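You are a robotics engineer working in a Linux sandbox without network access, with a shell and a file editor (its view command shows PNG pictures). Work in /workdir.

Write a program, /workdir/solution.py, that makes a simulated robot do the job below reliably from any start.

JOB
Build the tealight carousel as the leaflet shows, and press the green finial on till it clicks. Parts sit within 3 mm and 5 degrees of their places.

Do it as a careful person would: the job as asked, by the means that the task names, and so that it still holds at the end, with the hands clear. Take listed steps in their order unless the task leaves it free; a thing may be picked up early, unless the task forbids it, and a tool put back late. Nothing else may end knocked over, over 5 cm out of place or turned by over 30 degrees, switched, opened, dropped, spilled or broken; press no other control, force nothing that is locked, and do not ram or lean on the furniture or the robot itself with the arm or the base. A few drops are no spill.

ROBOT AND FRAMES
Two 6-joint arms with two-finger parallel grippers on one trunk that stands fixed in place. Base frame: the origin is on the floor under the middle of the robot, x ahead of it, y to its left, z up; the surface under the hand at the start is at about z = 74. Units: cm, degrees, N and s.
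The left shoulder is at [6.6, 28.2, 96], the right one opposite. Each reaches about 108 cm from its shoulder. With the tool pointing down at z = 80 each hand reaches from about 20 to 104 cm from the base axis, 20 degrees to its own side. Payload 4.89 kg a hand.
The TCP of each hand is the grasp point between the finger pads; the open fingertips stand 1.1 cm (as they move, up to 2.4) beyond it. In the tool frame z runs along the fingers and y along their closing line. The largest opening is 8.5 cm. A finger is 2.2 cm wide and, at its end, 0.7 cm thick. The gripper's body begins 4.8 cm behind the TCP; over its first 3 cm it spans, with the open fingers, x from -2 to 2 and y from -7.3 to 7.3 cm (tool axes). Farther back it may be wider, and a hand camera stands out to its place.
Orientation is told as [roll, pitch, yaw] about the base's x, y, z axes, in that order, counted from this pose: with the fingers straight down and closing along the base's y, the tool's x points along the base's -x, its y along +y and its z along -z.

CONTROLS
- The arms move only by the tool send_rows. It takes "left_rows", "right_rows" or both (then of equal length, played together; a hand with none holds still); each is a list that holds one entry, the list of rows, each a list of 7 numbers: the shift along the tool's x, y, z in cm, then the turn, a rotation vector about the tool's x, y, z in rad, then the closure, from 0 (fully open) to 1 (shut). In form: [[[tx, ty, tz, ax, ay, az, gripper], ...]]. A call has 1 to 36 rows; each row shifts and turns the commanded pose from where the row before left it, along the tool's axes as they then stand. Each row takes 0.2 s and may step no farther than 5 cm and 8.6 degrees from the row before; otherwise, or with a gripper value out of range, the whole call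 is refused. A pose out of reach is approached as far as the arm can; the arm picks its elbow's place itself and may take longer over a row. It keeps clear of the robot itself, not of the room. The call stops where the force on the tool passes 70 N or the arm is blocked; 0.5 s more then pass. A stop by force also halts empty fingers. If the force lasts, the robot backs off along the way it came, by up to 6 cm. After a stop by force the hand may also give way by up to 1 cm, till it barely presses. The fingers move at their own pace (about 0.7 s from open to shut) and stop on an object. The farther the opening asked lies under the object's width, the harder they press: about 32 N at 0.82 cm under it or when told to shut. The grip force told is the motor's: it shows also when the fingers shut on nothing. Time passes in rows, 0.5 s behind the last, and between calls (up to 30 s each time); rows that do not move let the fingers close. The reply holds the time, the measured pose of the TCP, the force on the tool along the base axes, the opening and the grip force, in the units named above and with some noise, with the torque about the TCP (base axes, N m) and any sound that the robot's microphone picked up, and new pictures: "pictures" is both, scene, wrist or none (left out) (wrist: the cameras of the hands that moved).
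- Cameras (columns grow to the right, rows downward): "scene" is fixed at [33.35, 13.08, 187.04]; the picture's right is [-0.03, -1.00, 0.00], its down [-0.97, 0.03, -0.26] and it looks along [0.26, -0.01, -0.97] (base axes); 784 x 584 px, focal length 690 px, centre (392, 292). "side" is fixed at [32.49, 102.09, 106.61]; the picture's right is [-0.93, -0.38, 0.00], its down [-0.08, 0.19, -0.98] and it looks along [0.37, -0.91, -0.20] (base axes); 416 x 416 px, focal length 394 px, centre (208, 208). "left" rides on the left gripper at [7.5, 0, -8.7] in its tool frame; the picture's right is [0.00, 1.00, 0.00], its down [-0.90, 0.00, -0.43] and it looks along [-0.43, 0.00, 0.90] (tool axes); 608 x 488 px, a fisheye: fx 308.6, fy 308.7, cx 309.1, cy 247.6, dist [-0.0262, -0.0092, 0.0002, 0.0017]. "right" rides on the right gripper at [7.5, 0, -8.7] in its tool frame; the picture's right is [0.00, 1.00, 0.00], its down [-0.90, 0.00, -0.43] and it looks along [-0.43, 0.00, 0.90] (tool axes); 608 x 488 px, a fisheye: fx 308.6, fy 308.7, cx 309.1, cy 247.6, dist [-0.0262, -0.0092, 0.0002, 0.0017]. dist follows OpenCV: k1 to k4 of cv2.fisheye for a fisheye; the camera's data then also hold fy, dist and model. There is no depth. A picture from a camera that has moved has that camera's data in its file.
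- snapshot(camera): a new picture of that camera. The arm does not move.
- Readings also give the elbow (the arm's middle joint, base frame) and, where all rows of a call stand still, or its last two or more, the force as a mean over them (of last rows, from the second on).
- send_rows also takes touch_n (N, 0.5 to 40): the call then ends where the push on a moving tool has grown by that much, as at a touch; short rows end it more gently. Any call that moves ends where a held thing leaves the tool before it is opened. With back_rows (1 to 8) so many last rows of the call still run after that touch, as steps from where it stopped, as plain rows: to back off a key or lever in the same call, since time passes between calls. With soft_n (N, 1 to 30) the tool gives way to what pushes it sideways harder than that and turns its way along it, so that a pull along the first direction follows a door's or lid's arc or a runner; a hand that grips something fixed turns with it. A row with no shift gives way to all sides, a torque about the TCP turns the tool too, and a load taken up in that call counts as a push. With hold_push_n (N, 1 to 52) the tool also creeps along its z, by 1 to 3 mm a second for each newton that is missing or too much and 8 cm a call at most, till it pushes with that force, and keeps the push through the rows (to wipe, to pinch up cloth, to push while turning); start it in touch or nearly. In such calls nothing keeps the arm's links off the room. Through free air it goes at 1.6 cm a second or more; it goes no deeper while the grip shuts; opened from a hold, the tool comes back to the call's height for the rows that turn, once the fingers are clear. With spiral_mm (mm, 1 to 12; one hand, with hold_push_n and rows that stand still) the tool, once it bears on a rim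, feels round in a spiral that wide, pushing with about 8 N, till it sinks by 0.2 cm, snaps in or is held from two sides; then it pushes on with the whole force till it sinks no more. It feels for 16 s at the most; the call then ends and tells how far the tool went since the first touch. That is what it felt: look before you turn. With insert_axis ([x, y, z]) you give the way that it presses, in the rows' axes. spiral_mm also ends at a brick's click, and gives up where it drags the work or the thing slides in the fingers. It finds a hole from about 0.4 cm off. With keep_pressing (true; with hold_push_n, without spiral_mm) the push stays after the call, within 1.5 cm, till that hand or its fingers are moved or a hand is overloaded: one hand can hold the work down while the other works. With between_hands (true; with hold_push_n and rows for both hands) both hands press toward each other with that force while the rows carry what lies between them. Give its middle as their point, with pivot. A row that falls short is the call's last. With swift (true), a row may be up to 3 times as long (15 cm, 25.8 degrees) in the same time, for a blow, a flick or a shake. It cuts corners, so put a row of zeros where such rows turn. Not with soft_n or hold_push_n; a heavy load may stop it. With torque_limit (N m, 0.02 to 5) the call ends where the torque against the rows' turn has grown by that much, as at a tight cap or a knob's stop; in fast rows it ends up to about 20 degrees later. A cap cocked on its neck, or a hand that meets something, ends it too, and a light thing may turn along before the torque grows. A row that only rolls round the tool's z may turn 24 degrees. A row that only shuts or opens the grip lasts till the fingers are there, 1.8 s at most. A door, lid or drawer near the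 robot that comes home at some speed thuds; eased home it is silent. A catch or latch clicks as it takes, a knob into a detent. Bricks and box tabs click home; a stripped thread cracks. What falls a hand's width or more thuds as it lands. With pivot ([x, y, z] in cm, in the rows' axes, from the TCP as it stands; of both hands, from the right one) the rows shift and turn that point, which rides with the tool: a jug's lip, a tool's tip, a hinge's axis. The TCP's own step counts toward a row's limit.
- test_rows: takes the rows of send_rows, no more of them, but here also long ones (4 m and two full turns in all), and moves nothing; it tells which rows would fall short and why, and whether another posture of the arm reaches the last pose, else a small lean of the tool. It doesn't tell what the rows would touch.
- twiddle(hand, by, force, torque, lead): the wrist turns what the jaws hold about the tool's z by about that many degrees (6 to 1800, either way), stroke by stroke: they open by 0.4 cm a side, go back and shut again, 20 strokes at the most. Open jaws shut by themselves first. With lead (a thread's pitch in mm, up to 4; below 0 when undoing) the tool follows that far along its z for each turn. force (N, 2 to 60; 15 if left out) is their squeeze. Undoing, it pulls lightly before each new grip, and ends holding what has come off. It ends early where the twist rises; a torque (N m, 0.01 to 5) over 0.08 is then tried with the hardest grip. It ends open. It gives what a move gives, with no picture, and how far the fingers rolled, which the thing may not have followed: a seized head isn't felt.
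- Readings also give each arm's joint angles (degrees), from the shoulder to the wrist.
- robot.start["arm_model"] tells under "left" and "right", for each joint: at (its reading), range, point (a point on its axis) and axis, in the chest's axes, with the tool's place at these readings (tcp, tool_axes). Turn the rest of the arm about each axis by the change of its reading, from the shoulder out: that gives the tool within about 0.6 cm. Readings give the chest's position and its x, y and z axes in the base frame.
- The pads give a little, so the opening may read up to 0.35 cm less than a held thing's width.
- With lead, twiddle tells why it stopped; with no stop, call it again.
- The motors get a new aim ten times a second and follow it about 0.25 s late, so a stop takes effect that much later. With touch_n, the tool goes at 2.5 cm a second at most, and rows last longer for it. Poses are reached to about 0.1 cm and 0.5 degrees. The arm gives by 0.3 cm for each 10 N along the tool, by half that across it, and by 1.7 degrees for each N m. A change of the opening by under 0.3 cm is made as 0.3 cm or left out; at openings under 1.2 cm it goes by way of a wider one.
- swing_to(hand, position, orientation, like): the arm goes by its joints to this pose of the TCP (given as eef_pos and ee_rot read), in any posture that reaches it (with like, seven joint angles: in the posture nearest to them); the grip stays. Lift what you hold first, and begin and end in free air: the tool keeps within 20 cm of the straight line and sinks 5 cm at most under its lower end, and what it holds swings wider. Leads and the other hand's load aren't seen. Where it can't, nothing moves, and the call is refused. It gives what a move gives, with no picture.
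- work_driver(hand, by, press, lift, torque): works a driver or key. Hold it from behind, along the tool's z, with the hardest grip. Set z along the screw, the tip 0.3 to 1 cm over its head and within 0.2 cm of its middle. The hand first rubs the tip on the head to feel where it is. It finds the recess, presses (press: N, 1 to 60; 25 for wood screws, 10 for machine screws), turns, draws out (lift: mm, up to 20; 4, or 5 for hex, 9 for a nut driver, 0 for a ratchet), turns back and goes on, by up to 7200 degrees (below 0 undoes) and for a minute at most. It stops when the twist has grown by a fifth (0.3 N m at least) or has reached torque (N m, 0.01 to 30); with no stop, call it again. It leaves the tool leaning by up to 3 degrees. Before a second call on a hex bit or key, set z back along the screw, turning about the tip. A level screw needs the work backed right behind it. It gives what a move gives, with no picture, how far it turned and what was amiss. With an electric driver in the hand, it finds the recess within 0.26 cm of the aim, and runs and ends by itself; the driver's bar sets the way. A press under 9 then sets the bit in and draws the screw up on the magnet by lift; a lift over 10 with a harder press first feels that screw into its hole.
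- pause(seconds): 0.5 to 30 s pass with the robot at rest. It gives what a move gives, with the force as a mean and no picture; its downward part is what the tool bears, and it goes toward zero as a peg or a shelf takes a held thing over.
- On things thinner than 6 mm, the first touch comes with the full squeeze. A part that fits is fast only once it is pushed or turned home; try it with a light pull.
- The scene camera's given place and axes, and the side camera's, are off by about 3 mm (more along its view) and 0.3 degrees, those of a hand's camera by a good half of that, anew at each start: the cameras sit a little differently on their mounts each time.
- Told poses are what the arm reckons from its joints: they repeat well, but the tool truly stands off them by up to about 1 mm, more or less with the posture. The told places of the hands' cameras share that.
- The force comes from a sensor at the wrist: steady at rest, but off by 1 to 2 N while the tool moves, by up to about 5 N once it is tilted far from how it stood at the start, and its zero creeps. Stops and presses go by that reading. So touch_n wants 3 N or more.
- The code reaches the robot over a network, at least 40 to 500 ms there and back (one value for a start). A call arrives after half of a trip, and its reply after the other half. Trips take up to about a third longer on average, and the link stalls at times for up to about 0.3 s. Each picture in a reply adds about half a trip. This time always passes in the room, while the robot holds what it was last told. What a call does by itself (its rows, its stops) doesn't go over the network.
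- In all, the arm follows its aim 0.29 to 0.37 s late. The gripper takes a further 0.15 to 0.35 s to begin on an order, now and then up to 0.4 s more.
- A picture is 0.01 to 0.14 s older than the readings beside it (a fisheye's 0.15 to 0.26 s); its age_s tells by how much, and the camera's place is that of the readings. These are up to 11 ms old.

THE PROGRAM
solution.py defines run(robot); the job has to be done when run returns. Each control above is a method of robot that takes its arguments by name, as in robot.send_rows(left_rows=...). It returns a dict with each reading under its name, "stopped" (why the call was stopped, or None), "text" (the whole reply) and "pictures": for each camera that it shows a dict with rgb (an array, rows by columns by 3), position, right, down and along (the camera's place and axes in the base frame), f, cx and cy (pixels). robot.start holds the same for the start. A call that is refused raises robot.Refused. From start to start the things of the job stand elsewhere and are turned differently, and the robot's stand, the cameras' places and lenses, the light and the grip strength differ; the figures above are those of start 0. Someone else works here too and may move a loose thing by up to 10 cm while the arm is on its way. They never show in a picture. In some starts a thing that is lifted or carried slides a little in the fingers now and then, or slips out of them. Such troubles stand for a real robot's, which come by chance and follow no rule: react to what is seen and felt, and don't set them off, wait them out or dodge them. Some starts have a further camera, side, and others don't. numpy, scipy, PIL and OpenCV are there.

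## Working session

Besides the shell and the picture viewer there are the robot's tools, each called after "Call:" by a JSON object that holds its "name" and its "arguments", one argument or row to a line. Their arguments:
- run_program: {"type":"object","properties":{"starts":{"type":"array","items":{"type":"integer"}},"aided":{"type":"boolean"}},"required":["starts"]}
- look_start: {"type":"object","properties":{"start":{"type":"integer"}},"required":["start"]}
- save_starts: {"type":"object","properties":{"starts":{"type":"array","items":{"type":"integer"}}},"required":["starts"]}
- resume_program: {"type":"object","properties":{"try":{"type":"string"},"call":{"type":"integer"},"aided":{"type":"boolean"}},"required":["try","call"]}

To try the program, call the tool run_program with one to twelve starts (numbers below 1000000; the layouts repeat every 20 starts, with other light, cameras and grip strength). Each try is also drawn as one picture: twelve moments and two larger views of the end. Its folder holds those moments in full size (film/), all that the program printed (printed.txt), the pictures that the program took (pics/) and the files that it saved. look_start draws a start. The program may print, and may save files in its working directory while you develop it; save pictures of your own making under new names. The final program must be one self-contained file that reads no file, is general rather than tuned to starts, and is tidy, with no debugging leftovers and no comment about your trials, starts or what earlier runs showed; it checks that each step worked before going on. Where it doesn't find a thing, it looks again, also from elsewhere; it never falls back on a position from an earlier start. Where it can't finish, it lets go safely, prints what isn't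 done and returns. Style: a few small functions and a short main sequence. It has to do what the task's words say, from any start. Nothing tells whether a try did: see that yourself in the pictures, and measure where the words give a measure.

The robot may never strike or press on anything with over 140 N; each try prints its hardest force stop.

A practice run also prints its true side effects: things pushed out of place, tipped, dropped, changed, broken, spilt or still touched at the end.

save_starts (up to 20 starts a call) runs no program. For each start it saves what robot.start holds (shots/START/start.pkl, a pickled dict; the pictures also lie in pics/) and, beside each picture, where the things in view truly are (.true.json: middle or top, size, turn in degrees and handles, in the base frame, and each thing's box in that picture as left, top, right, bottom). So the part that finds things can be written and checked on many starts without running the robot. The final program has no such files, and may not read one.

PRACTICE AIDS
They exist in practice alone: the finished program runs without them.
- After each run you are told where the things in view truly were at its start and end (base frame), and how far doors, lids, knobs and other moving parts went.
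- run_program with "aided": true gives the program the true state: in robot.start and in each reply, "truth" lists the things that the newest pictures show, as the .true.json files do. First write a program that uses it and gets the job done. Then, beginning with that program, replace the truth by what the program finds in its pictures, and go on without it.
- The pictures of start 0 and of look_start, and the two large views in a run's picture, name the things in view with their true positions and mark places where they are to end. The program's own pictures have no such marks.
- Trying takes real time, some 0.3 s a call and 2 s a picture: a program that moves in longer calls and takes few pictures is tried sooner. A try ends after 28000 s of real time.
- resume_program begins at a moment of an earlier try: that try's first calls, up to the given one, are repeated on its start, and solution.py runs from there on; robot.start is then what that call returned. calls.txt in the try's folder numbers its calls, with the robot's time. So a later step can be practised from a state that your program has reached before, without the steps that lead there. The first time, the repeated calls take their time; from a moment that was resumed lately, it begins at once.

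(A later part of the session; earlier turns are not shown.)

```bash
cd /workdir; cat dev/p6_hand.py dev/p7_plan.py
```

```text
from p5_find import *


# ---------------------------------------------------------------- the hands and what is known of the room

BALLS = {r: Shape([lathe((0.4, -0.92), (0.92, -0.4), (0.92, 0.4), (0.4, 0.92), sides=10) * r]) for r in set(BALL_RADII)}


class Trouble(Exception):
    """A step that did not work, and is to be tried again from a new look."""


class Hand:
    """One arm. grip is the pose of the held thing in the tool's frame, and width its width between the pads.

    whim is the share of chance in its plans, which grows with each failure so that the next go differs.
    """

    def __init__(self, robot, name):
        self.robot, self.name, self.side = robot, name, SIDES[name]
        self.held, self.grip, self.width, self.opening = None, None, None, OPEN
        self.camera, self.calibrations, self.whim, self.sounds = CAMERA, [], 0.0, ""
        self.home = shift(33, 58 * self.side, 106) @ DOWN
        self.read(robot.start)

    def read(self, reply):
        axes = Rotation.from_euler("xyz", reply[self.name + "_ee_rot"], degrees=True).as_matrix()
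        self.tool = pose(reply[self.name + "_eef_pos"], axes) @ DOWN
        self.joints = np.delete(reply[self.name + "_joint angles"], 2)
        self.gap, self.force, self.reply = reply[self.name + "_finger_gap"], reply[self.name + "_force"], reply
        self.sounds += reply.get("text", "").partition("heard:")[2].partition("\n")[0]
        if self.held:
            self.held.pose = self.tool @ self.grip

    def rows(self, poses):
        """The argument that asks for a row to each of the poses."""
        way, closure = [self.tool, *poses], float(np.clip(1 - self.opening / OPEN, 0, 1))
        return {self.name + "_rows": [[[*map(float, untwist(inv(a) @ b)), closure] for a, b in zip(way, way[1:])]]}

    def can_follow(self, poses):
        """Whether the robot itself finds the way within reach and clear of its own body."""
        try:
            return "fall short" not in self.robot.test_rows(**self.rows(poses[::-(len(poses) // 36 + 1)][::-1]))["text"]
        except self.robot.Refused:
            return False

    def follow(self, poses, pictures="none", **options):
        """Takes the tool through the poses, a row for each; False if it was stopped or fell short."""
        for first in range(0, len(poses), 36):
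            way, gap = poses[first:first + 36], self.gap
            self.read(self.robot.send_rows(**self.rows(way), pictures=pictures, **options))
            if self.held and ("left the tool" in self.reply["text"] or self.gap < max(self.opening, 0) + 0.07 < gap - 0.07):
                name, self.held = self.held.kind.name, None
                raise Trouble(f"the {name} slipped out of the {self.name} hand")
            if self.reply["stopped"] or not near(self.tool, way[-1], 1, 3):
                return False
        return True

    def feel(self, goal, step):
        """Moves toward the goal, unless it touches something first."""
        return self.follow(between(self.tool, goal, step), touch_n=4)

    def go(self, poses):
        if not self.follow(poses):
            raise Trouble(f"the {self.name} hand did not get there: {self.reply['stopped'] or 'it fell short'}")

    def move(self, goal, step):
        self.go(between(self.tool, goal, step))

    def set_opening(self, opening):
        self.opening = min(opening, OPEN)
        self.follow([self.tool])

    def squeeze(self, kind, width):
        """Shuts on a part, lightly on a tealight's thin cup, and tells whether the fingers met it."""
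        self.set_opening(width - (0.35 if kind is TEALIGHT else 0.9))
        return max(self.opening + 0.1, width - 0.4) < self.gap < width + 0.25 or self.gap < width < 0.3

    def hold(self, part, T, width):
        self.held, self.grip, self.width, part.pose = part, inv(self.tool) @ T, width, T

    def actual_grip(self):
        tool = inv(self.grip)
        final = self.width == self.held.kind.grips[0].width and tool[2, 2] < -0.6
        return Grip(tool, self.width, 0, final)

    def figures(self):
        """The posed shapes of the gripper and of the arm."""
        balls = zip(BALL_RADII, arm_at(self.side, self.joints)[1][0])
        return [(shape, self.tool) for shape in gripper(round(max(self.gap, 0), 1))] + [
            (BALLS[radius], pose(centre)) for radius, centre in balls]

    def view(self, picture, screens=()):
        """A picture of the hand's camera. Open fingers in it tell how the camera sits on its mount."""
        view = View(picture, self.tool @ self.camera, [], self)
        if self.gap > OPEN - 0.1 and len(self.calibrations) < 9:
            view.camera = self.tool @ CAMERA
            fit = refine([view], open_pads(), self.tool, view.camera, (0.2, 0.2, 0.3, 0.1, 0.1, 0.1), (), (12, 8, 5, 3, 2, 2))
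            if fit.score > 0.6:
                self.calibrations.append(untwist(inv(CAMERA) @ inv(fit.pose) @ view.camera))
                self.camera = CAMERA @ twist(np.median(self.calibrations, 0))
        view.camera, view.screens = self.tool @ self.camera, self.figures()[:2] + list(screens)
        return view


class Cell:
    """The robot and the things around it."""

    def __init__(self, robot):
        self.robot, self.things, self.scene_error = robot, [], np.eye(4)
        self.hands = [Hand(robot, name) for name in SIDES]
        for hand in self.hands:
            hand.view(robot.start["pictures"][hand.name])
        first = self.overview(robot.start)
        self.wall, self.cloth = find_wall(first), find_cloth(first)

    @property
    def clicked(self):
        return any(sound in hand.sounds for hand in self.hands for sound in ("snap", "click"))

    def other(self, hand):
        return self.hands[hand is self.hands[0]]

    def find(self, kind):
        return next((thing for thing in self.things if thing.kind is kind), None)

    def without(self, *left_out):
        return [thing for thing in self.things if thing not in left_out]

    def loose(self):
        return [thing for thing in self.things if not thing.host and all(thing is not hand.held for hand in self.hands)]

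    def built(self, kind):
        return [thing for thing in self.things if thing.kind is kind and thing.host]

    def relocate(self, thing, T):
        """Notes a thing's new pose; what has been built onto it goes along."""
        change = T @ inv(thing.pose)
        for part in self.things:
            if part.stands_on(thing):
                part.pose = change @ part.pose

    def seats(self, kind):
        """The poses in which a part of this kind may still be put in."""
        host, poses = self.find(STEPS[kind].host), []
        for seat in host.pose @ np.array(STEPS[kind].seats):
            if all(norm(part.pose[:3, 3] - seat[:3, 3]) > 0.9 for part in self.built(kind)):
                in_step = turn(Z, heading(self.find(BASE).pose) - heading(seat)) if kind.turned else np.eye(4)
                poses += list(seat @ in_step @ kind.spins[::2 if kind is HUB else 1])
        return np.reshape(poses, (-1, 4, 4))

    def settle(self, part):
        """Counts a part as built in if it sits in one of the free seats, and tells whether it does."""
        part.host, host = None, self.find(STEPS[part.kind].host)
        if host and (host.host or host.kind is BASE):
            for offset in inv(self.seats(part.kind)) @ part.pose:
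                if norm(offset[:3, 3]) < 0.45 and angle(offset[:3, 2], Z) < 5.5 and (part.kind.turned or abs(heading(offset)) < 8):
                    part.host = host
        return part.host is not None

    def look(self, hand):
        hand.follow([hand.tool] * 2, pictures="wrist")
        return hand.view(hand.reply["pictures"][hand.name], self.other(hand).figures())

    def overview(self, reply=None):
        picture = (reply or self.robot.snapshot(camera="scene"))["pictures"]["scene"]
        axes = Rotation.from_matrix(np.c_[picture["right"], picture["down"], picture["along"]]).as_matrix()
        return View(picture, self.scene_error @ pose(picture["position"], axes), sum((hand.figures() for hand in self.hands), []))
from p6_hand import *


# ---------------------------------------------------------------- planning

Plan = namedtuple("Plan", "cost hand grip pose")
NO_PLAN = Plan(np.inf, None, None, None)
WIDER, RELEASE, HOVER = 1.4, 0.7, 4.5
SETTING_DOWN = 7.0
CHANCE = np.random.default_rng(0)


def obstacles(cell, left_out=None, hands=()):
    """A search tree of points on the room, on the things but the one left out, and on the arms of these hands."""
    clouds = [KEEP_OFF.surface(1.2), WALL.surface(1.2) + (cell.wall - 1.2) * X, cell.cloth]
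    clouds += [apply(thing.pose, thing.kind.shape.surface(np.clip(thing.kind.shape.radius / 25, 0.25, 1)))
               for thing in cell.without(left_out)]
    clouds += [apply(T, shape.surface(1.5 if shape in BALLS.values() else 0.6)) for hand in hands for shape, T in hand.figures()]
    return search_tree(np.vstack(clouds))


def search_tree(points):
    return cKDTree(points, leafsize=64, compact_nodes=False, balanced_tree=False)


@functools.cache
def gripper_points(gap):
    """Points on the gripper, each with the room that it is to be left."""
    clouds = [shape.surface(pitch) for shape, pitch in zip(gripper(gap), (0.45, 1.3, 1.3))]
    return np.vstack(clouds), np.repeat((0.15, 0.8, 0.9), [len(points) for points in clouds])


def clearance(tree, tools, gap, side=None, cargo=np.zeros((0, 3)), floor=TABLE):
    """For each tool pose: the spare room round the gripper, its cargo and, if a side is given, that arm."""
    points, margins = gripper_points(round(max(gap, 0), 1))
    groups = [(apply(tools, np.vstack([points, cargo])), np.r_[margins, np.zeros(len(cargo))])]
    if side:
        groups.append((arm_at(side, np.nan_to_num(joints_for(side, tools)))[1], BALL_RADII + 0.5))
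    room = np.full(len(tools), 3.0)
    for points, margins in groups:
        distance = np.minimum(tree.query(points, distance_upper_bound=3 + margins.max())[0], points[..., 2] - floor)
        room = np.minimum(room, (distance - margins).min(1))
    return room


def crowding(room):
    """The cost of so little spare room."""
    return np.inf if room < 0 else 3 * max(0, 0.8 - room) ** 2 + 0.1 * (3 - room)


def backed(tool, *distances):
    return np.array([tool @ shift(z=-distance) for distance in distances])


def raised(tool, *heights):
    return np.array([shift(z=height) @ tool for height in heights])


def strain(hand, ways):
    """For each way (a few tool poses): a cost for the wrist's travel and the arm's stretch; inf if out of reach."""
    joints = joints_for(hand.side, ways).reshape(len(ways), -1, 6)
    travel = np.abs(joints[:, 0] - hand.joints) @ (0.006, 0, 0, 0.002, 0.002, 0.003)
    near_limits = np.maximum(0, np.maximum(LIMITS[:, 0] + 22 - joints, joints - LIMITS[:, 1] + 22)).sum(2).max(1)
    reachable = np.isfinite(joints).all((1, 2)) & (np.ptp(joints[..., 5], axis=1) < 90)
    return np.where(reachable, travel + near_limits / 15 + hand.whim * CHANCE.random(len(ways)), np.inf)


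def cheapest(costs, complete, patience):
    """The best plan: complete(index) makes the plan of one option, which costs at least costs[index].

    Once there is a plan, the search ends after so many options in a row that are no better.
    """
    best, idle = NO_PLAN, 0
    for index in np.argsort(costs):
        if costs[index] + 0.2 >= best.cost or idle > patience:
            break
        plan = complete(index)
        best, idle = (plan, 0) if plan.cost < best.cost else (best, idle + (best.cost < np.inf))
    return best


def plan_placing(cell, tree, hand, kind, grip, chosen=None):
    """The seat at which this hand best puts in a part that it holds by this grip, or the one chosen before."""
    seats, depth = cell.seats(kind), STEPS[kind].depth
    ways = np.array([raised(seat @ grip.tool, min(depth / 4, 0.4), depth / 2, depth + 1, depth + 5) for seat in seats])
    costs = strain(hand, ways)
    if chosen is not None:
        costs += 2 * np.abs(seats - chosen).sum((1, 2)).clip(0, 2)

    def complete(index):
        room = clearance(tree, ways[index], grip.width + RELEASE, hand.side)
        return Plan(costs[index] + (crowding(room[2]) if room.min() > -0.1 else np.inf), hand, grip, seats[index])

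    return cheapest(costs, complete, 6)


def plan_meeting(cell, tree, giver, first, second):
    """Where the part is best held for two grips at once: low over the table, and away from the carousel."""
    left, right = (first, second)[::giver.side]
    up, across = -unit(left.tool[:3, 2] + right.tool[:3, 2]), unit(right.tool[:3, 2] - left.tool[:3, 2])
    level = inv(pose((first.tool[:3, 3] + second.tool[:3, 3]) / 2, np.c_[np.cross(across, up), across, up]))
    options = np.array(list(itertools.product(cell.wall - np.array([57, 49, 41]), (-20, -10, 0, 10, 20), (83, 88, 96, 104), (0, -25))))
    poses = np.array([pose(option[:3]) @ turn(Y, option[3]) @ level for option in options])
    costs = (options[:, 2] - 83) / 12 + np.abs(options[:, 3]) / 80
    costs += np.maximum(0, 24 - norm(options[:, :2] - cell.find(BASE).middle[:2])) / 10
    sides = [(hand, grip, poses[:, None] @ backed(grip.tool, 0, HOVER)) for hand, grip in ((giver, first), (cell.other(giver), second))]
    costs += sum(strain(hand, ways) for hand, _, ways in sides) / 2

    def complete(index):
        room = min(clearance(tree, ways[index], grip.width + WIDER, hand.side).min() for hand, grip, ways in sides)
        return Plan(costs[index] + crowding(room - 2), cell.other(giver), second, poses[index])

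    return cheapest(costs, complete, 6)


def plan_handover(cell, tree, giver, kind, first, placing):
    """The grip by which the other hand best takes a part over to put it in, and the part's pose for that."""
    seconds = [(number, grip._replace(tool=spin @ grip.tool)) for number, grip in enumerate(kind.grips) if grip.final
               for spin in kind.spins[::2]]
    apart = np.array([angle(first.tool[:3, 2], grip.tool[:3, 2]) for _, grip in seconds])
    costs = np.where(np.abs(apart - 92) < 45, [grip.cost for _, grip in seconds] + ((apart - 85) / 50) ** 2, np.inf)
    holding = search_tree(np.vstack([apply(tool, gripper_points(round(first.width + extra, 1))[0]) for extra, tool in
                                     zip((0, RELEASE, RELEASE), backed(first.tool, 0, 0, 2))]))

    def complete(index):
        number, second = seconds[index]
        cost = costs[index] + placing(cell.other(giver), number)
        if cost < np.inf:
            cost += crowding(clearance(holding, backed(second.tool, 0, 1.5, 4), second.width + WIDER, floor=-np.inf).min())
        meeting = plan_meeting(cell, tree, giver, first, second) if cost < np.inf else NO_PLAN
        return meeting._replace(cost=cost + meeting.cost / 4)

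    return cheapest(costs, complete, 3)


def placing_costs(cell, tree, kind):
    """What it costs a hand to put a part in by each of its kind's grips, worked out when first asked for."""
    return functools.cache(lambda hand, number: plan_placing(cell, tree, hand, kind, kind.grips[number]).cost)


def plan_pick(cell, part):
    """The hand and the grip to pick a part up with, so that it can be put in, if need be by the other hand."""
    kind, tree = part.kind, obstacles(cell, part)
    level = turn(Z, np.degrees(np.arctan2(part.pose[2, 1], part.pose[2, 0])) * kind.turned * (abs(part.pose[2, 2]) < 0.97))
    options = [(hand, number, grip._replace(tool=level @ spin @ grip.tool)) for number, grip in enumerate(kind.grips)
               for spin in kind.spins for hand in cell.hands if (part.pose @ level @ spin @ grip.tool)[2, 2] < -0.45]
    tools = part.pose @ np.array([grip.tool for _, _, grip in options])
    ways = np.concatenate([tools[:, None] @ backed(np.eye(4), 0, 1, 2.5, HOVER), (shift(z=4) @ tools)[:, None]], 1)
    costs = (angle(tools[:, :3, 2], -Z) / 45) ** 2 + [grip.cost + 2.5 * (not grip.final) for _, _, grip in options]
    costs += np.where([hand is cell.hands[0] for hand, _, _ in options], *[strain(hand, ways) for hand in cell.hands])
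    placing = placing_costs(cell, tree, kind)

    @functools.cache
    def onward(hand, number):
        grip = kind.grips[number]
        if grip.final and placing(hand, number) < np.inf:
            return placing(hand, number)
        return 2.5 * grip.final + min(plan_handover(cell, tree, hand, kind, grip, placing).cost, SETTING_DOWN)

    def complete(index):
        hand, number, grip = options[index]
        cost = crowding(clearance(tree, ways[index, :1], grip.width).min())
        cost += crowding(clearance(tree, ways[index], grip.width + WIDER, hand.side).min()) if cost < np.inf else 0
        return Plan(costs[index] + cost + (onward(hand, number) if cost < np.inf else 0), hand, grip, part.pose)

    return cheapest(costs + 0.5, complete, 60 if kind.turned else 12)


def plan_setting_down(cell, tree, hand, grip):
    """A free spot within easy reach, and a way for the held part to rest there."""
    kind = hand.held.kind
    rests = [rest for rest in kind.rests if apply(rest, kind.shape.corners)[:, 2].min() < 0.1]
    rests = np.array([rest @ spin for rest in rests[::3] for spin in kind.spins if (rest @ spin @ grip.tool)[2, 2] < -0.45]
                     + [rest @ spin for rest in rests if abs(rest[2, 2]) > 0.99 for spin in kind.spins])
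    spots = box(cell.wall - np.arange(33, 60, 4), range(-28, 33, 4), [TABLE])
    roomy = np.minimum(tree.query(spots + Z)[0], 13) - np.abs(spots[:, 1]) / 20
    poses = np.concatenate([pose(spot) @ rests for spot in spots[np.argsort(-roomy)[:3]]])
    ways = np.array([raised(T @ grip.tool, 0.1, 2, 5) for T in poses])
    costs = strain(hand, ways) + (angle(ways[:, 0, :3, 2], -Z) / 45) ** 2 + np.repeat((0, 0.2, 0.4), len(rests))
    costs += 5 * (poses[:, 2, 2] < -0.5)

    def complete(index):
        room = clearance(tree, ways[index], grip.width + RELEASE, hand.side).min()
        return Plan(costs[index] + crowding(room + 0.1), hand, grip, poses[index])

    return cheapest(costs, complete, 6)


def plan_view(cell, point, distance, sights):
    """An empty hand and a tool pose whose camera shows the point from about one of the wanted directions."""
    tree = obstacles(cell, hands=[hand for hand in cell.hands if hand.held])
    leans = [np.eye(4)] + [turn(axis, tilt) for axis in circle(1, 0, 8) for tilt in (20, 40, 60)]
    tools = np.array([pose(point) @ lean @ turn(Z, yaw) @ DOWN @ shift(z=-distance - extra)
                      for lean in leans for yaw in range(0, 360, 30) for extra in (0, 5)])
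    eyes, hands = (tools @ CAMERA)[:, :3, 3] - point, [hand for hand in cell.hands if not hand.held]
    costs = (angle(eyes[:, None], sights).min(1) / 30) ** 2 + (angle(tools[:, :3, 2], -Z) / 50) ** 2 + norm(eyes) / 15
    costs = np.concatenate([costs + strain(hand, tools[:, None]) for hand in hands])

    def complete(index):
        hand, tool = hands[index // len(tools)], tools[index % len(tools)]
        return Plan(costs[index] + crowding(clearance(tree, tool[None], OPEN, hand.side)[0] - 1.5), hand, None, tool)

    return cheapest(costs, complete, 12)


def plan_pressing(cell, top):
    """A hand and a tool pose that set the shut fingertips on a point, as upright as can be."""
    tree, tools = obstacles(cell), []
    for yaw, tilt in itertools.product(range(0, 360, 30), TILTS):
        lowest = np.array([0.7 * np.sign(tilt), 0, fingertip(0)])
        tools.append(pose(top) @ turn(Z, yaw) @ DOWN @ turn(Y, -tilt) @ pose(-lowest))
    ways = np.array([raised(tool, 0.5, 3, -2) for tool in tools])
    costs = np.concatenate([(angle(ways[:, 0, :3, 2], -Z) / 15) ** 2 + strain(hand, ways) for hand in cell.hands])

    def complete(index):
        hand, number = cell.hands[index // len(tools)], index % len(tools)
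        return Plan(costs[index] + crowding(clearance(tree, ways[number, :2], 0, hand.side).min()), hand, None, tools[number])

    return cheapest(costs, complete, 6)


def rows_along(side, waypoints):
    """Tool poses a row apart on the way through these joint angles, slower near both ends."""
    fine = np.vstack([np.linspace(a, b, 60) for a, b in zip(waypoints, waypoints[1:])])
    tools = arm_at(side, fine)[0]
    turns = Rotation.from_matrix(tools[:-1, :3, :3].swapaxes(1, 2) @ tools[1:, :3, :3]).magnitude()
    progress = np.r_[0, np.cumsum(np.maximum(norm(np.diff(tools[:, :3, 3], axis=0)) / 3.5, np.degrees(turns) / 6.5))]
    speeds = np.minimum(1, 0.4 * np.minimum(np.arange(1, int(progress[-1]) + 4), np.arange(int(progress[-1]) + 3, 0, -1)))
    marks = np.r_[0, np.cumsum(speeds)] * progress[-1] / speeds.sum()
    return arm_at(side, np.stack([np.interp(marks, progress, column) for column in fine.T], 1))[0]


def detours(hand, goal):
    """Joint angles from the tool to the goal: straight on, then by ever higher ways, then by ways drawn by chance."""
    def joints_near(tool, joints, otherwise):
        found = joints_for(hand.side, tool)[0]
        return found if np.abs(found - joints).max() < 70 else otherwise

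    start, end = hand.joints, joints_for(hand.side, goal)[0]
    yield start, end
    bends = [(0 * Z, 0 * Z), (-10 * Z, 0 * Z)] + [(0 * Z, swerve) for swerve in circle(12, 0, 4) if hand.held]
    plain = [(rise, back, back, swerve) for rise in (0, 3, 6, 10, 16, 24, 34) for back, swerve in bends]
    drawn = [(CHANCE.uniform(-10, 30), *CHANCE.normal([-5 * Z, -5 * Z, 0 * Z], [[5], [5], [12]])) for _ in range(120)]
    for rise, *retreats, swerve in plain + drawn:
        vias, top = [], max(hand.tool[2, 3], goal[2, 3]) + rise
        for joints, tool in zip((start, end), (hand.tool @ pose(retreats[0]), goal @ pose(retreats[1]))):
            behind, lift = joints_near(tool, joints, joints), max(0, top - tool[2, 3])
            vias.append([behind, joints_near(shift(z=lift) @ tool, behind, behind - lift * np.array([0, 1, 0, 1, 0, 0]))])
        middle = (vias[0][1] + vias[1][1]) / 2
        middle = joints_near(pose(swerve) @ arm_at(hand.side, middle)[0][0], middle, middle)
        yield np.clip([start, *vias[0], middle, *vias[1][::-1], end], *LIMITS.T)


def plan_route(cell, hand, goal):
    """Tool poses to the goal that keep clear of everything; near the ends the room may be as tight as there."""
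    if np.isnan(joints_for(hand.side, goal)).any():
        raise Trouble(f"the {hand.name} hand does not reach its goal")
    tree = obstacles(cell, hand.held, [cell.other(hand)])
    cargo = apply(hand.grip, hand.held.kind.shape.surface(0.6)) if hand.held else np.zeros((0, 3))
    for number, waypoints in enumerate(detours(hand, goal)):
        tools = rows_along(hand.side, waypoints)
        room, caution = clearance(tree, tools, max(hand.gap, hand.opening), hand.side, cargo), min(1, (42 / (number + 1)) ** 1.5)
        needed = np.min([room[end] + 0.15 * caution * norm(tools[:, :3, 3] - tools[end, :3, 3]) for end in (0, -1)], 0)
        if np.all(room > np.minimum(needed, 0.8 + 1.7 * caution) - 0.2) and hand.can_follow([*tools[1:-1], goal]):
            return [*(hand.tool @ inv(tools[0]) @ tools[1:2]), *tools[2:-1], goal]
    raise Trouble(f"the {hand.name} hand has no free way")
```

```bash
cd /workdir; cat dev/build.py; cat dev/dbg.py; cat dev/lg.sh; cat dev/st.py; python dev/build.py; grep -n "log\b\|log(" dev/final.py; python -m pyflakes dev/final.py 2>&1 | head; ls runs
```

```text
"""joins the pieces into one self-contained file; with 'dev' writes the importing stub instead"""
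import re,sys,glob,ast
if 'dev' in sys.argv:
    open('/workdir/solution.py','w').write("import sys; sys.path.insert(0,'/workdir/dev')\nfrom p8_job import *\n"); sys.exit()
out=[]
for f in sorted(glob.glob('/workdir/dev/p[1-9]_*.py')):
    lines=[l for l in open(f).read().split('\n') if not re.match(r'from (p\d_\w+|dbg) import',l) and not re.match(r'\s*log\(',l) and '# DEBUG' not in l]
    out.append('\n'.join(lines).strip('\n'))
text='\n\n\n'.join(out)+'\n'
ast.parse(text); open('/workdir/dev/final.py','w').write(text)
if 'final' in sys.argv: open('/workdir/solution.py','w').write(text)
print(len(text.split('\n')),'lines; longest',max(map(len,text.split('\n'))))
"""debug log: compact lines into log.txt, overlay crops into ov/, views into views/"""
from p7_plan import *
import os, pickle, time
np.set_printoptions(precision=2,suppress=True,linewidth=200)
N=[0]; T0=time.process_time()
def six(T): v=untwist(T); v[3:]=np.degrees(v[3:]); return ' '.join(f'{x:.2f}' for x in v[:3])+' | '+' '.join(f'{x:.1f}' for x in v[3:])
def where(T): return f'({T[0,3]:.2f} {T[1,3]:.2f} {T[2,3]:.2f}) yaw {heading(T):.1f} tilt {angle(T[:3,2],Z):.1f}'
def crop(view,shape,T,label):
    c=view.project(apply(T,shape.middle)); half=int(np.clip(1.5*shape.radius*view.scale(apply(T,shape.middle)),50,240)); k=400/(2*half)
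    im=cv2.warpAffine(view.lens['rgb'],np.c_[k*np.eye(2),200-k*c],(400,400),flags=cv2.INTER_CUBIC)
    for p in view.outline(shape,T,[])[1]: cv2.circle(im,tuple(int(x) for x in np.round((p-c)*k+200)),1,(0,0,255),-1)
    cv2.putText(im,label,(3,14),0,.5,(255,0,0),1); return im
def log(tag,view,*a):
    views=view if isinstance(view,list) else [view]; view=views[-1]
    N[0]+=1; n=N[0]; os.makedirs('ov',exist_ok=True); t=f'{n} {tag}'
    for x in a:
        if isinstance(x,Hand): t+=f" {x.name} t={x.reply['clock']} gap {x.gap} f {x.reply[x.name+'_finger_force']} F {x.reply[x.name+'_force']}"+(f" STOP {x.reply['stopped'][11:].replace('the force on the tool changed by as much','touch')[:26]}" if x.reply['stopped'] else '')+(f' at {x.tool[:3,3].round(0)}' if tag=='TROUBLE' else '')+''.join(' '+l for l in x.reply.get('text','').split('\n') if l.startswith('heard'))
    if tag=='survey':
        im=cv2.resize(view.lens['rgb'],None,fx=2,fy=2)
        for th in a[0]:
            for p in view.outline(th.kind.shape,th.pose,[])[1]: cv2.circle(im,(int(2*p[0]+1),int(2*p[1]+1)),0,(0,0,255),-1)
        cv2.imwrite(f'ov/{n:03d}.png',im[...,::-1]); t+=' '+str({k.name[:3]:sum(th.kind is k for th in a[0]) for k in STOCK if sum(th.kind is k for th in a[0])!=STOCK[k]})
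    elif a and isinstance(a[0],Fit):
        fit,kind=a[:2]; t+=f' {kind.name} {fit.score:.2f} '
        if tag=='held': t+='d '+six(inv(a[3]@shift(z=1.3))@fit.pose@inv(a[2])@a[3]@shift(z=1.3))
        elif tag!='neighbour' or fit.score>.65: t+=where(fit.pose)+(f' d {apply(fit.pose,kind.shape.middle)-apply(a[2],kind.shape.middle)}' if len(a)>2 else '')
        if view: cv2.imwrite(f'ov/{n:03d}.png',np.hstack([crop(v,kind.shape,fit.pose,t[:45]) for v in views])[...,::-1])
    elif a and isinstance(a[0],Plan):
        p=a[0]; t+=f' {p.cost:.1f}'+(f' {p.hand.name} w {p.grip.width} final {p.grip.final} tilt {angle((p.pose@p.grip.tool)[:3,2],-Z):.0f} in-part {angle(p.grip.tool[:3,2],-Z):.0f} at {p.pose[:3,3].round(0)}' if p.hand else '')
    elif tag in ('taken','rim'): t+=' err '+six(inv(a[1])@a[0].tool)
    else: t+=' '+' '.join(six(x) if isinstance(x,np.ndarray) and x.shape==(4,4) else '' if isinstance(x,Hand) else str(x) for x in a)
    if tag=='install':
        import sys; cell=sys._getframe(1).f_locals.get('cell'); t+=f' t={max(h.reply["clock"] for h in cell.hands)}'
        pickle.dump(dict(wall=cell.wall,cloth=cell.cloth,err=cell.scene_error,hands=[(h.camera,h.calibrations,h.opening,h.grip,h.width,h.held and cell.things.index(h.held)) for h in cell.hands],
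            things=[(th.kind.name,th.pose,th.host and cell.things.index(th.host)) for th in cell.things]),open(f'ov/{n:03d}.state','wb'))
    if view is not None:
        import sys; cell=sys._getframe(1).f_locals.get('cell')
        pickle.dump(dict(first=[(v.lens,v.camera,v.hand.name,[(None if s in BALLS.values() else 1,T) for s,T in v.screens]) for v in views[:-1]],wall=cell.wall,cloth=cell.cloth,lens={k:v for k,v in view.lens.items()},camera=view.camera,hand=view.hand and view.hand.name,
            hands=[(h.name,h.tool,h.gap,h.joints,h.grip,h.width,h.held and cell.things.index(h.held)) for h in cell.hands],
            things=[(th.kind.name,th.pose,th.host and cell.things.index(th.host)) for th in cell.things]),open(f'ov/{n:03d}.pkl','wb'))
    with open('log.txt','a') as f: f.write(t+'\n')
#!/bin/bash
# lg.sh RUN START FROM TO
sed -n "$3,$4p" /workdir/runs/$(printf %03d $1)_start$2/log.txt | sed -E 's/ f [0-9.]+ F \[[^]]*\]//g; s/TROUBLE (.*)$/TROUBLE \1/; s/([ (-])0\./\1./g; s/STOP row [0-9]+ \((left|right) hand\)/STOP/g' | cut -c1-${5:-150}
"""stats of a run: insertion stops, held fits, troubles"""
import re,glob,collections,sys
D=collections.defaultdict(list); H=collections.defaultdict(list); S=collections.defaultdict(list); import numpy as np
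for r in sys.argv[1:]:
  for f in sorted(glob.glob(f'/workdir/runs/{int(r):03d}_start*/log.txt')):
    kind=None; L=open(f).read().split('\n'); s=f.split('start')[1].split('/')[0]
    for i,l in enumerate(L):
        w=l.split()
        if len(w)<3: continue
        if w[1]=='install': kind=w[2]
        if w[1]=='in':
            z=l.split('|')[0].split()[-1]; t=next((x for x in L[i+1:i+3] if ' seated ' in x),None)
            D[kind].append((float(z),t and float(t.split()[4]),f'{s}#{w[0]}'))
        if w[1] in('held','side','measure','locate','tumbled'): S[w[1]+' '+w[2]].append((float(w[3]),f'{s}#{w[0]}'))
        if w[1]=='held' and (np.linalg.norm([float(x) for x in w[5:8]])>.4 or abs(float(w[10]))>4): H[w[2]].append(f'{s}#{w[0]}({w[3]} {w[5]} {w[7]} {w[10]})')
        if w[1] in('noside',): H['noside'].append(f'{s}#{w[0]}')
for k,v in D.items():
    ok=[x for x in v if x[1] is not None]; z=[x[0] for x in ok]; t=[x[1] for x in ok]
    print(k,len(ok),f'stop {min(z):.2f} {np.median(z):.2f} {max(z):.2f} seated {min(t):.2f} {np.median(t):.2f} {max(t):.2f}' if ok else '','SHORT',[f'{x[2]}:{x[0]}' for x in v if x[1] is None])
for k,v in H.items(): print('slid',k,' '.join(v).replace('0.','.'))
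print(' | '.join(f'{k} {np.median([x[0] for x in v]):.2f}'+''.join(f' {a:.2f}@{b}' for a,b in sorted(v)[:4] if a<.62) for k,v in sorted(S.items())).replace('0.','.'))
1559 lines; longest 136
python3.13: No module named pyflakes
002_start0
003_start0
004_start0
005_start0
006_start0
007_start0
008_start0
008_start1
008_start2
009_start0
009_start1
009_start2
009_start3
009_start4
009_start5
010_start10
010_start2
010_start3
010_start5
010_start6
010_start9
011_start5
012_start11
012_start12
012_start6
012_start7
012_start8
012_start9
```

```bash
cd /workdir/dev; python st.py 12; grep -n "TROUBLE" ../runs/012_start11/log.txt | cut -c1-260
```

```text
tealight 20 stop -0.06 0.01 0.08 seated 0.05 0.12 0.27 SHORT []
mast 5 stop -0.07 0.11 0.17 seated -0.22 -0.12 0.06 SHORT ['7#81:2.05']
spindle 5 stop 0.04 0.16 0.18 seated -0.02 0.15 0.18 SHORT []
hub 5 stop -0.06 0.03 0.10 seated -0.08 -0.02 0.11 SHORT []
vane 30 stop -0.08 -0.03 0.06 seated -0.12 -0.03 0.18 SHORT []
finial 4 stop -0.03 -0.01 0.04 seated 0.01 0.14 0.34 SHORT []
slid tealight 11#54(.81 .07 .09 -4.4)
slid mast 11#78(.76 .25 -.47 -.8) 12#70(.74 .36 -.66 -1.0) 7#80(.78 .39 -.65 -.8) 8#60(.73 .37 -.67 -.8) 9#60(.56 .15 -.41 .0)
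slid vane 11#223(.75 -.08 .19 5.3) 12#188(.87 -.12 .32 5.8) 7#122(.86 -.23 .16 4.8)
slid finial 12#214(.85 .14 -.64 -5.2)
held finial .82 | held hub .91 | held mast .75 .56@9#60 | held spindle .77 | held tealight .80 | held vane .83 | locate base .91 .54@6#26 .55@6#39 .60@6#48 | locate finial .95 | locate hub .92 | locate mast .70 .46@7#62 | locate spindle .93 | locate tealight .93 -.06@11#404 -.06@7#49 -.04@11#316 .05@11#273 | locate vane .89 | measure base .85 .11@6#20 .16@6#44 .18@6#9 .20@6#31 | measure finial .94 | measure hub .95 | measure mast .76 .36@12#55 .41@7#65 .58@11#73 | measure spindle .89 | measure tealight .91 .00@7#31 .61@9#220 | measure vane .85 | side base .81 | side hub .94 .60@9#207 | side mast .84 | side spindle .92 | tumbled mast .71 | tumbled tealight .55 .35@11#317 .47@11#282 .49@11#278 .49@11#284
21:21 TROUBLE left t=109.3 gap 3.43 f 0.1 F [-0.3, -0.4, 0.2] STOP row 7 (left hand): the hel at [41. 18. 81.] right t=74.4 gap 8.53 f 0.1 F [0.2, -0.1, 0.8] at [ 33. -58. 106.] the tealight slipped out of the left hand  
29:29 TROUBLE left t=141.2 gap 3.4 f 0.0 F [-0.8, -0.7, 0.6] STOP row 7 (left hand): the hel at [70. 44. 92.] heard: thud right t=74.4 gap 8.53 f 0.1 F [0.2, -0.1, 0.8] at [ 33. -58. 106.] the tealight slipped out of the left hand  
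101:101 TROUBLE left t=511.9 gap 4.89 f 0.0 F [-0.3, -1.2, 0.5] STOP row 6 (left hand): the hel at [47. 31. 80.] right t=475.3 gap 8.53 f 0.1 F [0.1, 0.0, -0.1] at [ 33. -58. 106.] the hub slipped out of the left hand  
194:194 TROUBLE left t=1059.6 gap 1.4 f 0.0 F [0.5, -0.4, 0.5] at [ 33.  58. 106.] right t=1064.5 gap 0.0 f 23.8 F [0.4, -1.1, -1.4] STOP row 16 (right hand): the h at [ 56. -18. 101.] heard: thud the vane slipped out of the right hand  
197:197 TROUBLE left t=1078.7 gap 8.53 f 0.0 F [-0.2, -0.3, 1.4] at [ 66.  15. 102.] right t=1071.4 gap 0.0 f 23.9 F [-0.2, 0.1, -0.3] at [ 33. -58. 106.] the tealight does not sit right  
232:232 TROUBLE left t=1206.1 gap 8.53 f 0.1 F [0.2, -0.6, 0.4] at [ 33.  58. 106.] right t=1249.9 gap 0.0 f 26.1 F [-0.5, 0.7, -0.4] STOP row 7 (right hand): the he at [ 62. -32.  82.] the vane slipped out of the right hand  
260:260 TROUBLE left t=1388.5 gap 8.53 f 0.1 F [-0.5, -0.2, 1.6] at [85. 19. 90.] right t=1363.9 gap 8.48 f 0.1 F [0.5, 0.3, -0.9] at [ 33. -58. 106.] the left hand has no free way  
263:263 TROUBLE left t=1401.9 gap 8.53 f 0.1 F [-0.4, -0.2, 0.5] at [ 63.  22. 102.] right t=1363.9 gap 8.48 f 0.1 F [0.5, 0.3, -0.9] at [ 33. -58. 106.] the tealight does not sit right  
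287:287 TROUBLE left t=1574.6 gap 8.53 f 0.0 F [0.3, 0.2, -0.2] at [ 33.  58. 106.] right t=1619.9 gap 8.48 f 0.1 F [-0.4, 0.1, -1.7] at [ 32. -54.  91.] the tealight cannot be reached  
302:302 TROUBLE left t=1574.6 gap 8.53 f 0.0 F [0.3, 0.2, -0.2] at [ 33.  58. 106.] right t=1671.2 gap 8.48 f 0.0 F [-0.2, -0.3, -0.7] at [ 35. -52.  86.] the tealight cannot be reached  
306:306 TROUBLE left t=1687.6 gap 8.53 f 0.1 F [-1.3, -0.2, 1.0] at [ 66.  14. 102.] right t=1680.5 gap 8.48 f 0.0 F [0.1, -0.1, -1.2] at [ 33. -58. 106.] the tealight does not sit right  
326:326 TROUBLE left t=1722.8 gap 8.53 f 0.0 F [0.7, 0.6, 0.7] at [ 33.  58. 106.] right t=1755.5 gap 8.48 f 0.0 F [-0.4, -0.2, -1.3] at [ 36. -54.  91.] the tealight cannot be reached  
345:345 TROUBLE left t=1777.8 gap 8.53 f 0.0 F [0.3, -0.2, 0.6] at [ 33.  58. 106.] right t=1819.4 gap 8.48 f 0.0 F [-0.7, -0.4, -1.0] at [ 34. -49.  86.] the tealight cannot be reached  
358:358 TROUBLE left t=1846.3 gap 8.53 f 0.0 F [0.7, -0.2, -0.7] at [ 33.  58. 106.] right t=1858.1 gap 8.48 f 0.0 F [-0.7, -0.3, -0.7] at [ 33. -52.  86.] the tealight cannot be reached  
381:381 TROUBLE left t=1883.6 gap 8.53 f 0.2 F [0.1, 0.0, 0.0] at [ 33.  58. 106.] right t=1937.8 gap 8.48 f 0.0 F [-0.1, -0.6, -0.9] at [ 33. -52.  86.] the tealight cannot be reached  
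392:392 TROUBLE left t=1954.2 gap 8.53 f 0.0 F [-0.8, 1.4, 0.5] at [ 63.  16. 102.] right t=1944.4 gap 8.48 f 0.0 F [-0.6, -0.7, -1.0] at [ 33. -58. 106.] the left hand has no free way  
395:395 TROUBLE left t=1968.5 gap 8.53 f 0.2 F [0.0, 0.6, 0.2] at [ 62.  15. 107.] right t=1944.4 gap 8.48 f 0.0 F [-0.6, -0.7, -1.0] at [ 33. -58. 106.] the tealight does not sit right  
411:411 TROUBLE left t=2003.4 gap 8.53 f 0.1 F [0.5, -0.7, 0.4] at [ 33.  58. 106.] right t=2016.3 gap 8.48 f 0.1 F [0.1, -0.4, -1.1] at [ 33. -52.  86.] the tealight cannot be reached  
424:424 TROUBLE left t=2039.5 gap 8.53 f 0.2 F [0.6, -0.1, 0.8] at [ 33.  58. 106.] right t=2050.5 gap 8.48 f 0.0 F [0.2, -0.1, -1.3] at [ 33. -51.  86.] the tealight cannot be reached  
441:441 TROUBLE left t=2073.1 gap 8.53 f 0.0 F [-0.1, -0.1, 0.8] at [ 33.  58. 106.] right t=2106.6 gap 8.48 f 0.1 F [-0.1, 0.2, -0.7] at [ 34. -49.  86.] the tealight cannot be reached  
```

```bash
cd /workdir/dev; ./lg.sh 12 11 190 200 130; echo ...; ./lg.sh 12 11 253 288 130; cat ov.py; cat ld.py
```

```text
190 taken left t=1016.9 gap .24 err -.05 -.07 -.02 | .0 -.2 -.2
191 handover 1.9 right w .78 final True tilt 59 in-part 20 at [ 48. -21.  83.]
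192 held vane .84 d .01 .01 -.11 | .2 1.0 -.2
193 taken right t=1044.3 gap .81 err -.08 .01 -.07 | .0 .0 -.3
194 TROUBLE left t=1059.6 gap 1.4 at [ 33.  58. 106.] right t=1064.5 gap .0 STOP: the h at [ 56. -18. 101.] heard: thud the vane s
195 measure base .69 (66.26 18.71 74.00) yaw 94.1 tilt .1 d [0.01 .02 .01]
196 measure tealight .85 (70.70 23.68 76.37) yaw -8.8 tilt 2.9 d [0.06 .03 .13]
197 TROUBLE left t=1078.7 gap 8.53 at [ 66.  15. 102.] right t=1071.4 gap .0 at [ 33. -58. 106.] the tealight does not sit right  
198 moved [('vane', array([ 54.8, -17.1,  97. ]))]
199 survey {}
200 measure base .69 (66.33 18.60 74.01) yaw 94.3 tilt .1 d [ .07 -.12  .01]
...
253 held vane .83 d .05 -.03 .13 | -1.0 -.2 -.4
254 in left t=1374.7 gap .81 STOP: touch   .01 -.03 -.08 | .1 -.0 -.1
255 measure vane .89 (65.39 20.30 91.32) yaw 121.3 tilt 1.7 d [ .07  .04 -.17]
256 seated .00 -.01 .01 | .9 2.3 -.8
257 install finial 0 t=1381.7
258 locate finial .92 (87.53 16.24 74.84) yaw 126.0 tilt 89.7
259 pick 8.5 left w 1.78 final False tilt 15 in-part 105 at [88. 16. 75.]
260 TROUBLE left t=1388.5 gap 8.53 at [85. 19. 90.] right t=1363.9 gap 8.48 at [ 33. -58. 106.] the left hand has no free way  
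261 measure base .75 (66.33 18.77 73.99) yaw 93.1 tilt .1 d [-.01  .02  .01]
262 measure tealight .86 (71.27 14.39 76.46) yaw -1.4 tilt 3.3 d [-.05  .12  .39]
263 TROUBLE left t=1401.9 gap 8.53 at [ 63.  22. 102.] right t=1363.9 gap 8.48 at [ 33. -58. 106.] the tealight does not sit right
264 measure base .71 (66.37 18.70 74.01) yaw 92.7 tilt .1 d [ .04 -.07  .02]
265 measure tealight .98 (61.38 23.07 76.23) yaw -14.7 tilt 2.1 d [-.04 -.05  .19]
266 measure vane .76 (67.35 17.13 91.26) yaw -58.3 tilt 1.7 d [0.02 .04 .03]
267 measure vane .86 (68.16 18.77 91.45) yaw 1.7 tilt 1.9 d [-.11  .09  .09]
268 measure vane .81 (64.52 18.68 91.35) yaw -178.3 tilt 1.6 d [-.03 -.08  .08]
269 measure vane .90 (65.46 17.12 91.31) yaw -118.3 tilt 1.9 d [ .03 -.03  .04]
270 measure vane .84 (65.36 20.35 91.33) yaw 121.3 tilt 2.2 d [-.13  .05 -.05]
271 measure vane .75 (67.25 20.36 91.31) yaw 61.5 tilt 1.5 d [-.14  .01  .1 ]
272 install tealight 3 t=1407.9
273 locate tealight .05 (74.20 17.88 74.00) yaw -5.8 tilt .0
274 tumbled tealight .52 (71.50 13.51 77.49) yaw -109.6 tilt 33.5
275 moved []
276 survey {}
277 locate tealight .50 (31.57 -46.49 75.90) yaw 49.2 tilt 89.8
278 tumbled tealight .49 (25.90 -46.77 78.25) yaw 166.5 tilt 133.7
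279 moved []
280 survey {}
281 locate tealight .47 (35.87 -47.24 75.89) yaw 49.2 tilt 90.0
282 tumbled tealight .47 (33.67 -43.91 79.52) yaw 173.8 tilt 88.2
283 locate tealight .52 (54.75 -41.31 75.90) yaw -.3 tilt 89.7
284 tumbled tealight .49 (59.22 -46.29 73.55) yaw -146.0 tilt 25.5
285 locate tealight .08 (23.36 -50.73 75.92) yaw 2.6 tilt 92.1
286 tumbled tealight .57 (32.54 -48.85 77.68) yaw 118.0 tilt 35.5
287 TROUBLE left t=1574.6 gap 8.53 at [ 33.  58. 106.] right t=1619.9 gap 8.48 at [ 32. -54.  91.] the tealight cannot be reached 
288 measure base .87 (66.16 18.70 73.98) yaw 93.2 tilt .1 d [-.21 -.   -.03]
import sys,cv2,numpy as np,glob
from vw import grid
ims=[]
for a in sys.argv[1:]:
    if '_' in a: r,s=a.split('_'); run=f'/workdir/runs/{int(r):03d}_start{s}'
    else: ims.append(cv2.imread(f'{run}/ov/{int(a):03d}.png'))
ims=[i for i in ims if i is not None]
cv2.imwrite('/workdir/v/ov.png',grid(tiles:=[i[:,k:k+400] if i.shape[0]==400 else i for i in ims for k in range(0,i.shape[1] if i.shape[0]==400 else 1,400)],min(4,len(tiles))))
"""load a logged view with its cell"""
from p7_plan import *
import pickle, glob
np.set_printoptions(precision=2,suppress=True,linewidth=200)
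K={k.name:k for k in STOCK}
def load(run,s,n):
    d=pickle.load(open(f'/workdir/runs/{run:03d}_start{s}'+f'/ov/{n:03d}.pkl','rb'))
    cell=Cell.__new__(Cell); cell.scene_error=np.eye(4); cell.wall=d.get('wall',99.6); cell.cloth=d.get('cloth',np.zeros((0,3)))
    cell.things=[Thing(K[k],T) for k,T,_ in d['things']]
    for t,(_,_,h) in zip(cell.things,d['things']): t.host=None if h is None else cell.things[h]
    cell.hands=[]
    for name,tool,gap,joints,grip,width,held in d['hands']:
        h=Hand.__new__(Hand); h.name,h.side,h.tool,h.gap,h.joints,h.grip,h.width=name,SIDES[name],tool,gap,joints,grip,width
        h.held=None if held is None else cell.things[held]; h.opening=gap; h.whim=0; h.home=shift(33,58*h.side,106)@DOWN; cell.hands.append(h)
    hand=next((h for h in cell.hands if h.name==d['hand']),None)
    screens=hand.figures()[:2]+cell.other(hand).figures() if hand else sum((h.figures() for h in cell.hands),[])
    cell.first=[View(l,c,cell.other(hand).figures()[:2],cell.other(hand)) for l,c,_,_ in d.get('first',[])]
    return cell,View(d['lens'],d['camera'],screens,hand),hand
```

```bash
cd /workdir/dev; python ov.py 12_11 195 196 261 262 265 273 274; ls ../runs/012_start11 ../runs/012_start11/film; cat ../runs/012_start11/*.txt | grep -iv "^[0-9]* " | tail -40 | cut -c1-200
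```

```text
../runs/012_start11:
calls.txt
film
film.png
log.txt
ov
pics
printed.txt
solution.py

../runs/012_start11/film:
00_0s.png
01_451s.png
02_1115s.png
03_1632s.png
04_1758s.png
05_1821s.png
06_1884s.png
07_1945s.png
08_1996s.png
09_2033s.png
10_2067s.png
11_2114s.png
Trouble: the tealight slipped out of the left hand.
Trouble: the tealight slipped out of the left hand.
Trouble: the hub slipped out of the left hand.
Trouble: the vane slipped out of the right hand.
Trouble: the tealight does not sit right.
Trouble: the vane slipped out of the right hand.
Trouble: the left hand has no free way.
Trouble: the tealight does not sit right.
Trouble: the tealight cannot be reached.
Trouble: the tealight cannot be reached.
Trouble: the tealight does not sit right.
Trouble: the tealight cannot be reached.
Trouble: the tealight cannot be reached.
Trouble: the tealight cannot be reached.
Trouble: the tealight cannot be reached.
Trouble: the left hand has no free way.
Trouble: the tealight does not sit right.
Trouble: the tealight cannot be reached.
Trouble: the tealight cannot be reached.
Trouble: the tealight cannot be reached.
Not done: 2 x tealight, 1 x finial, the finial's click
```

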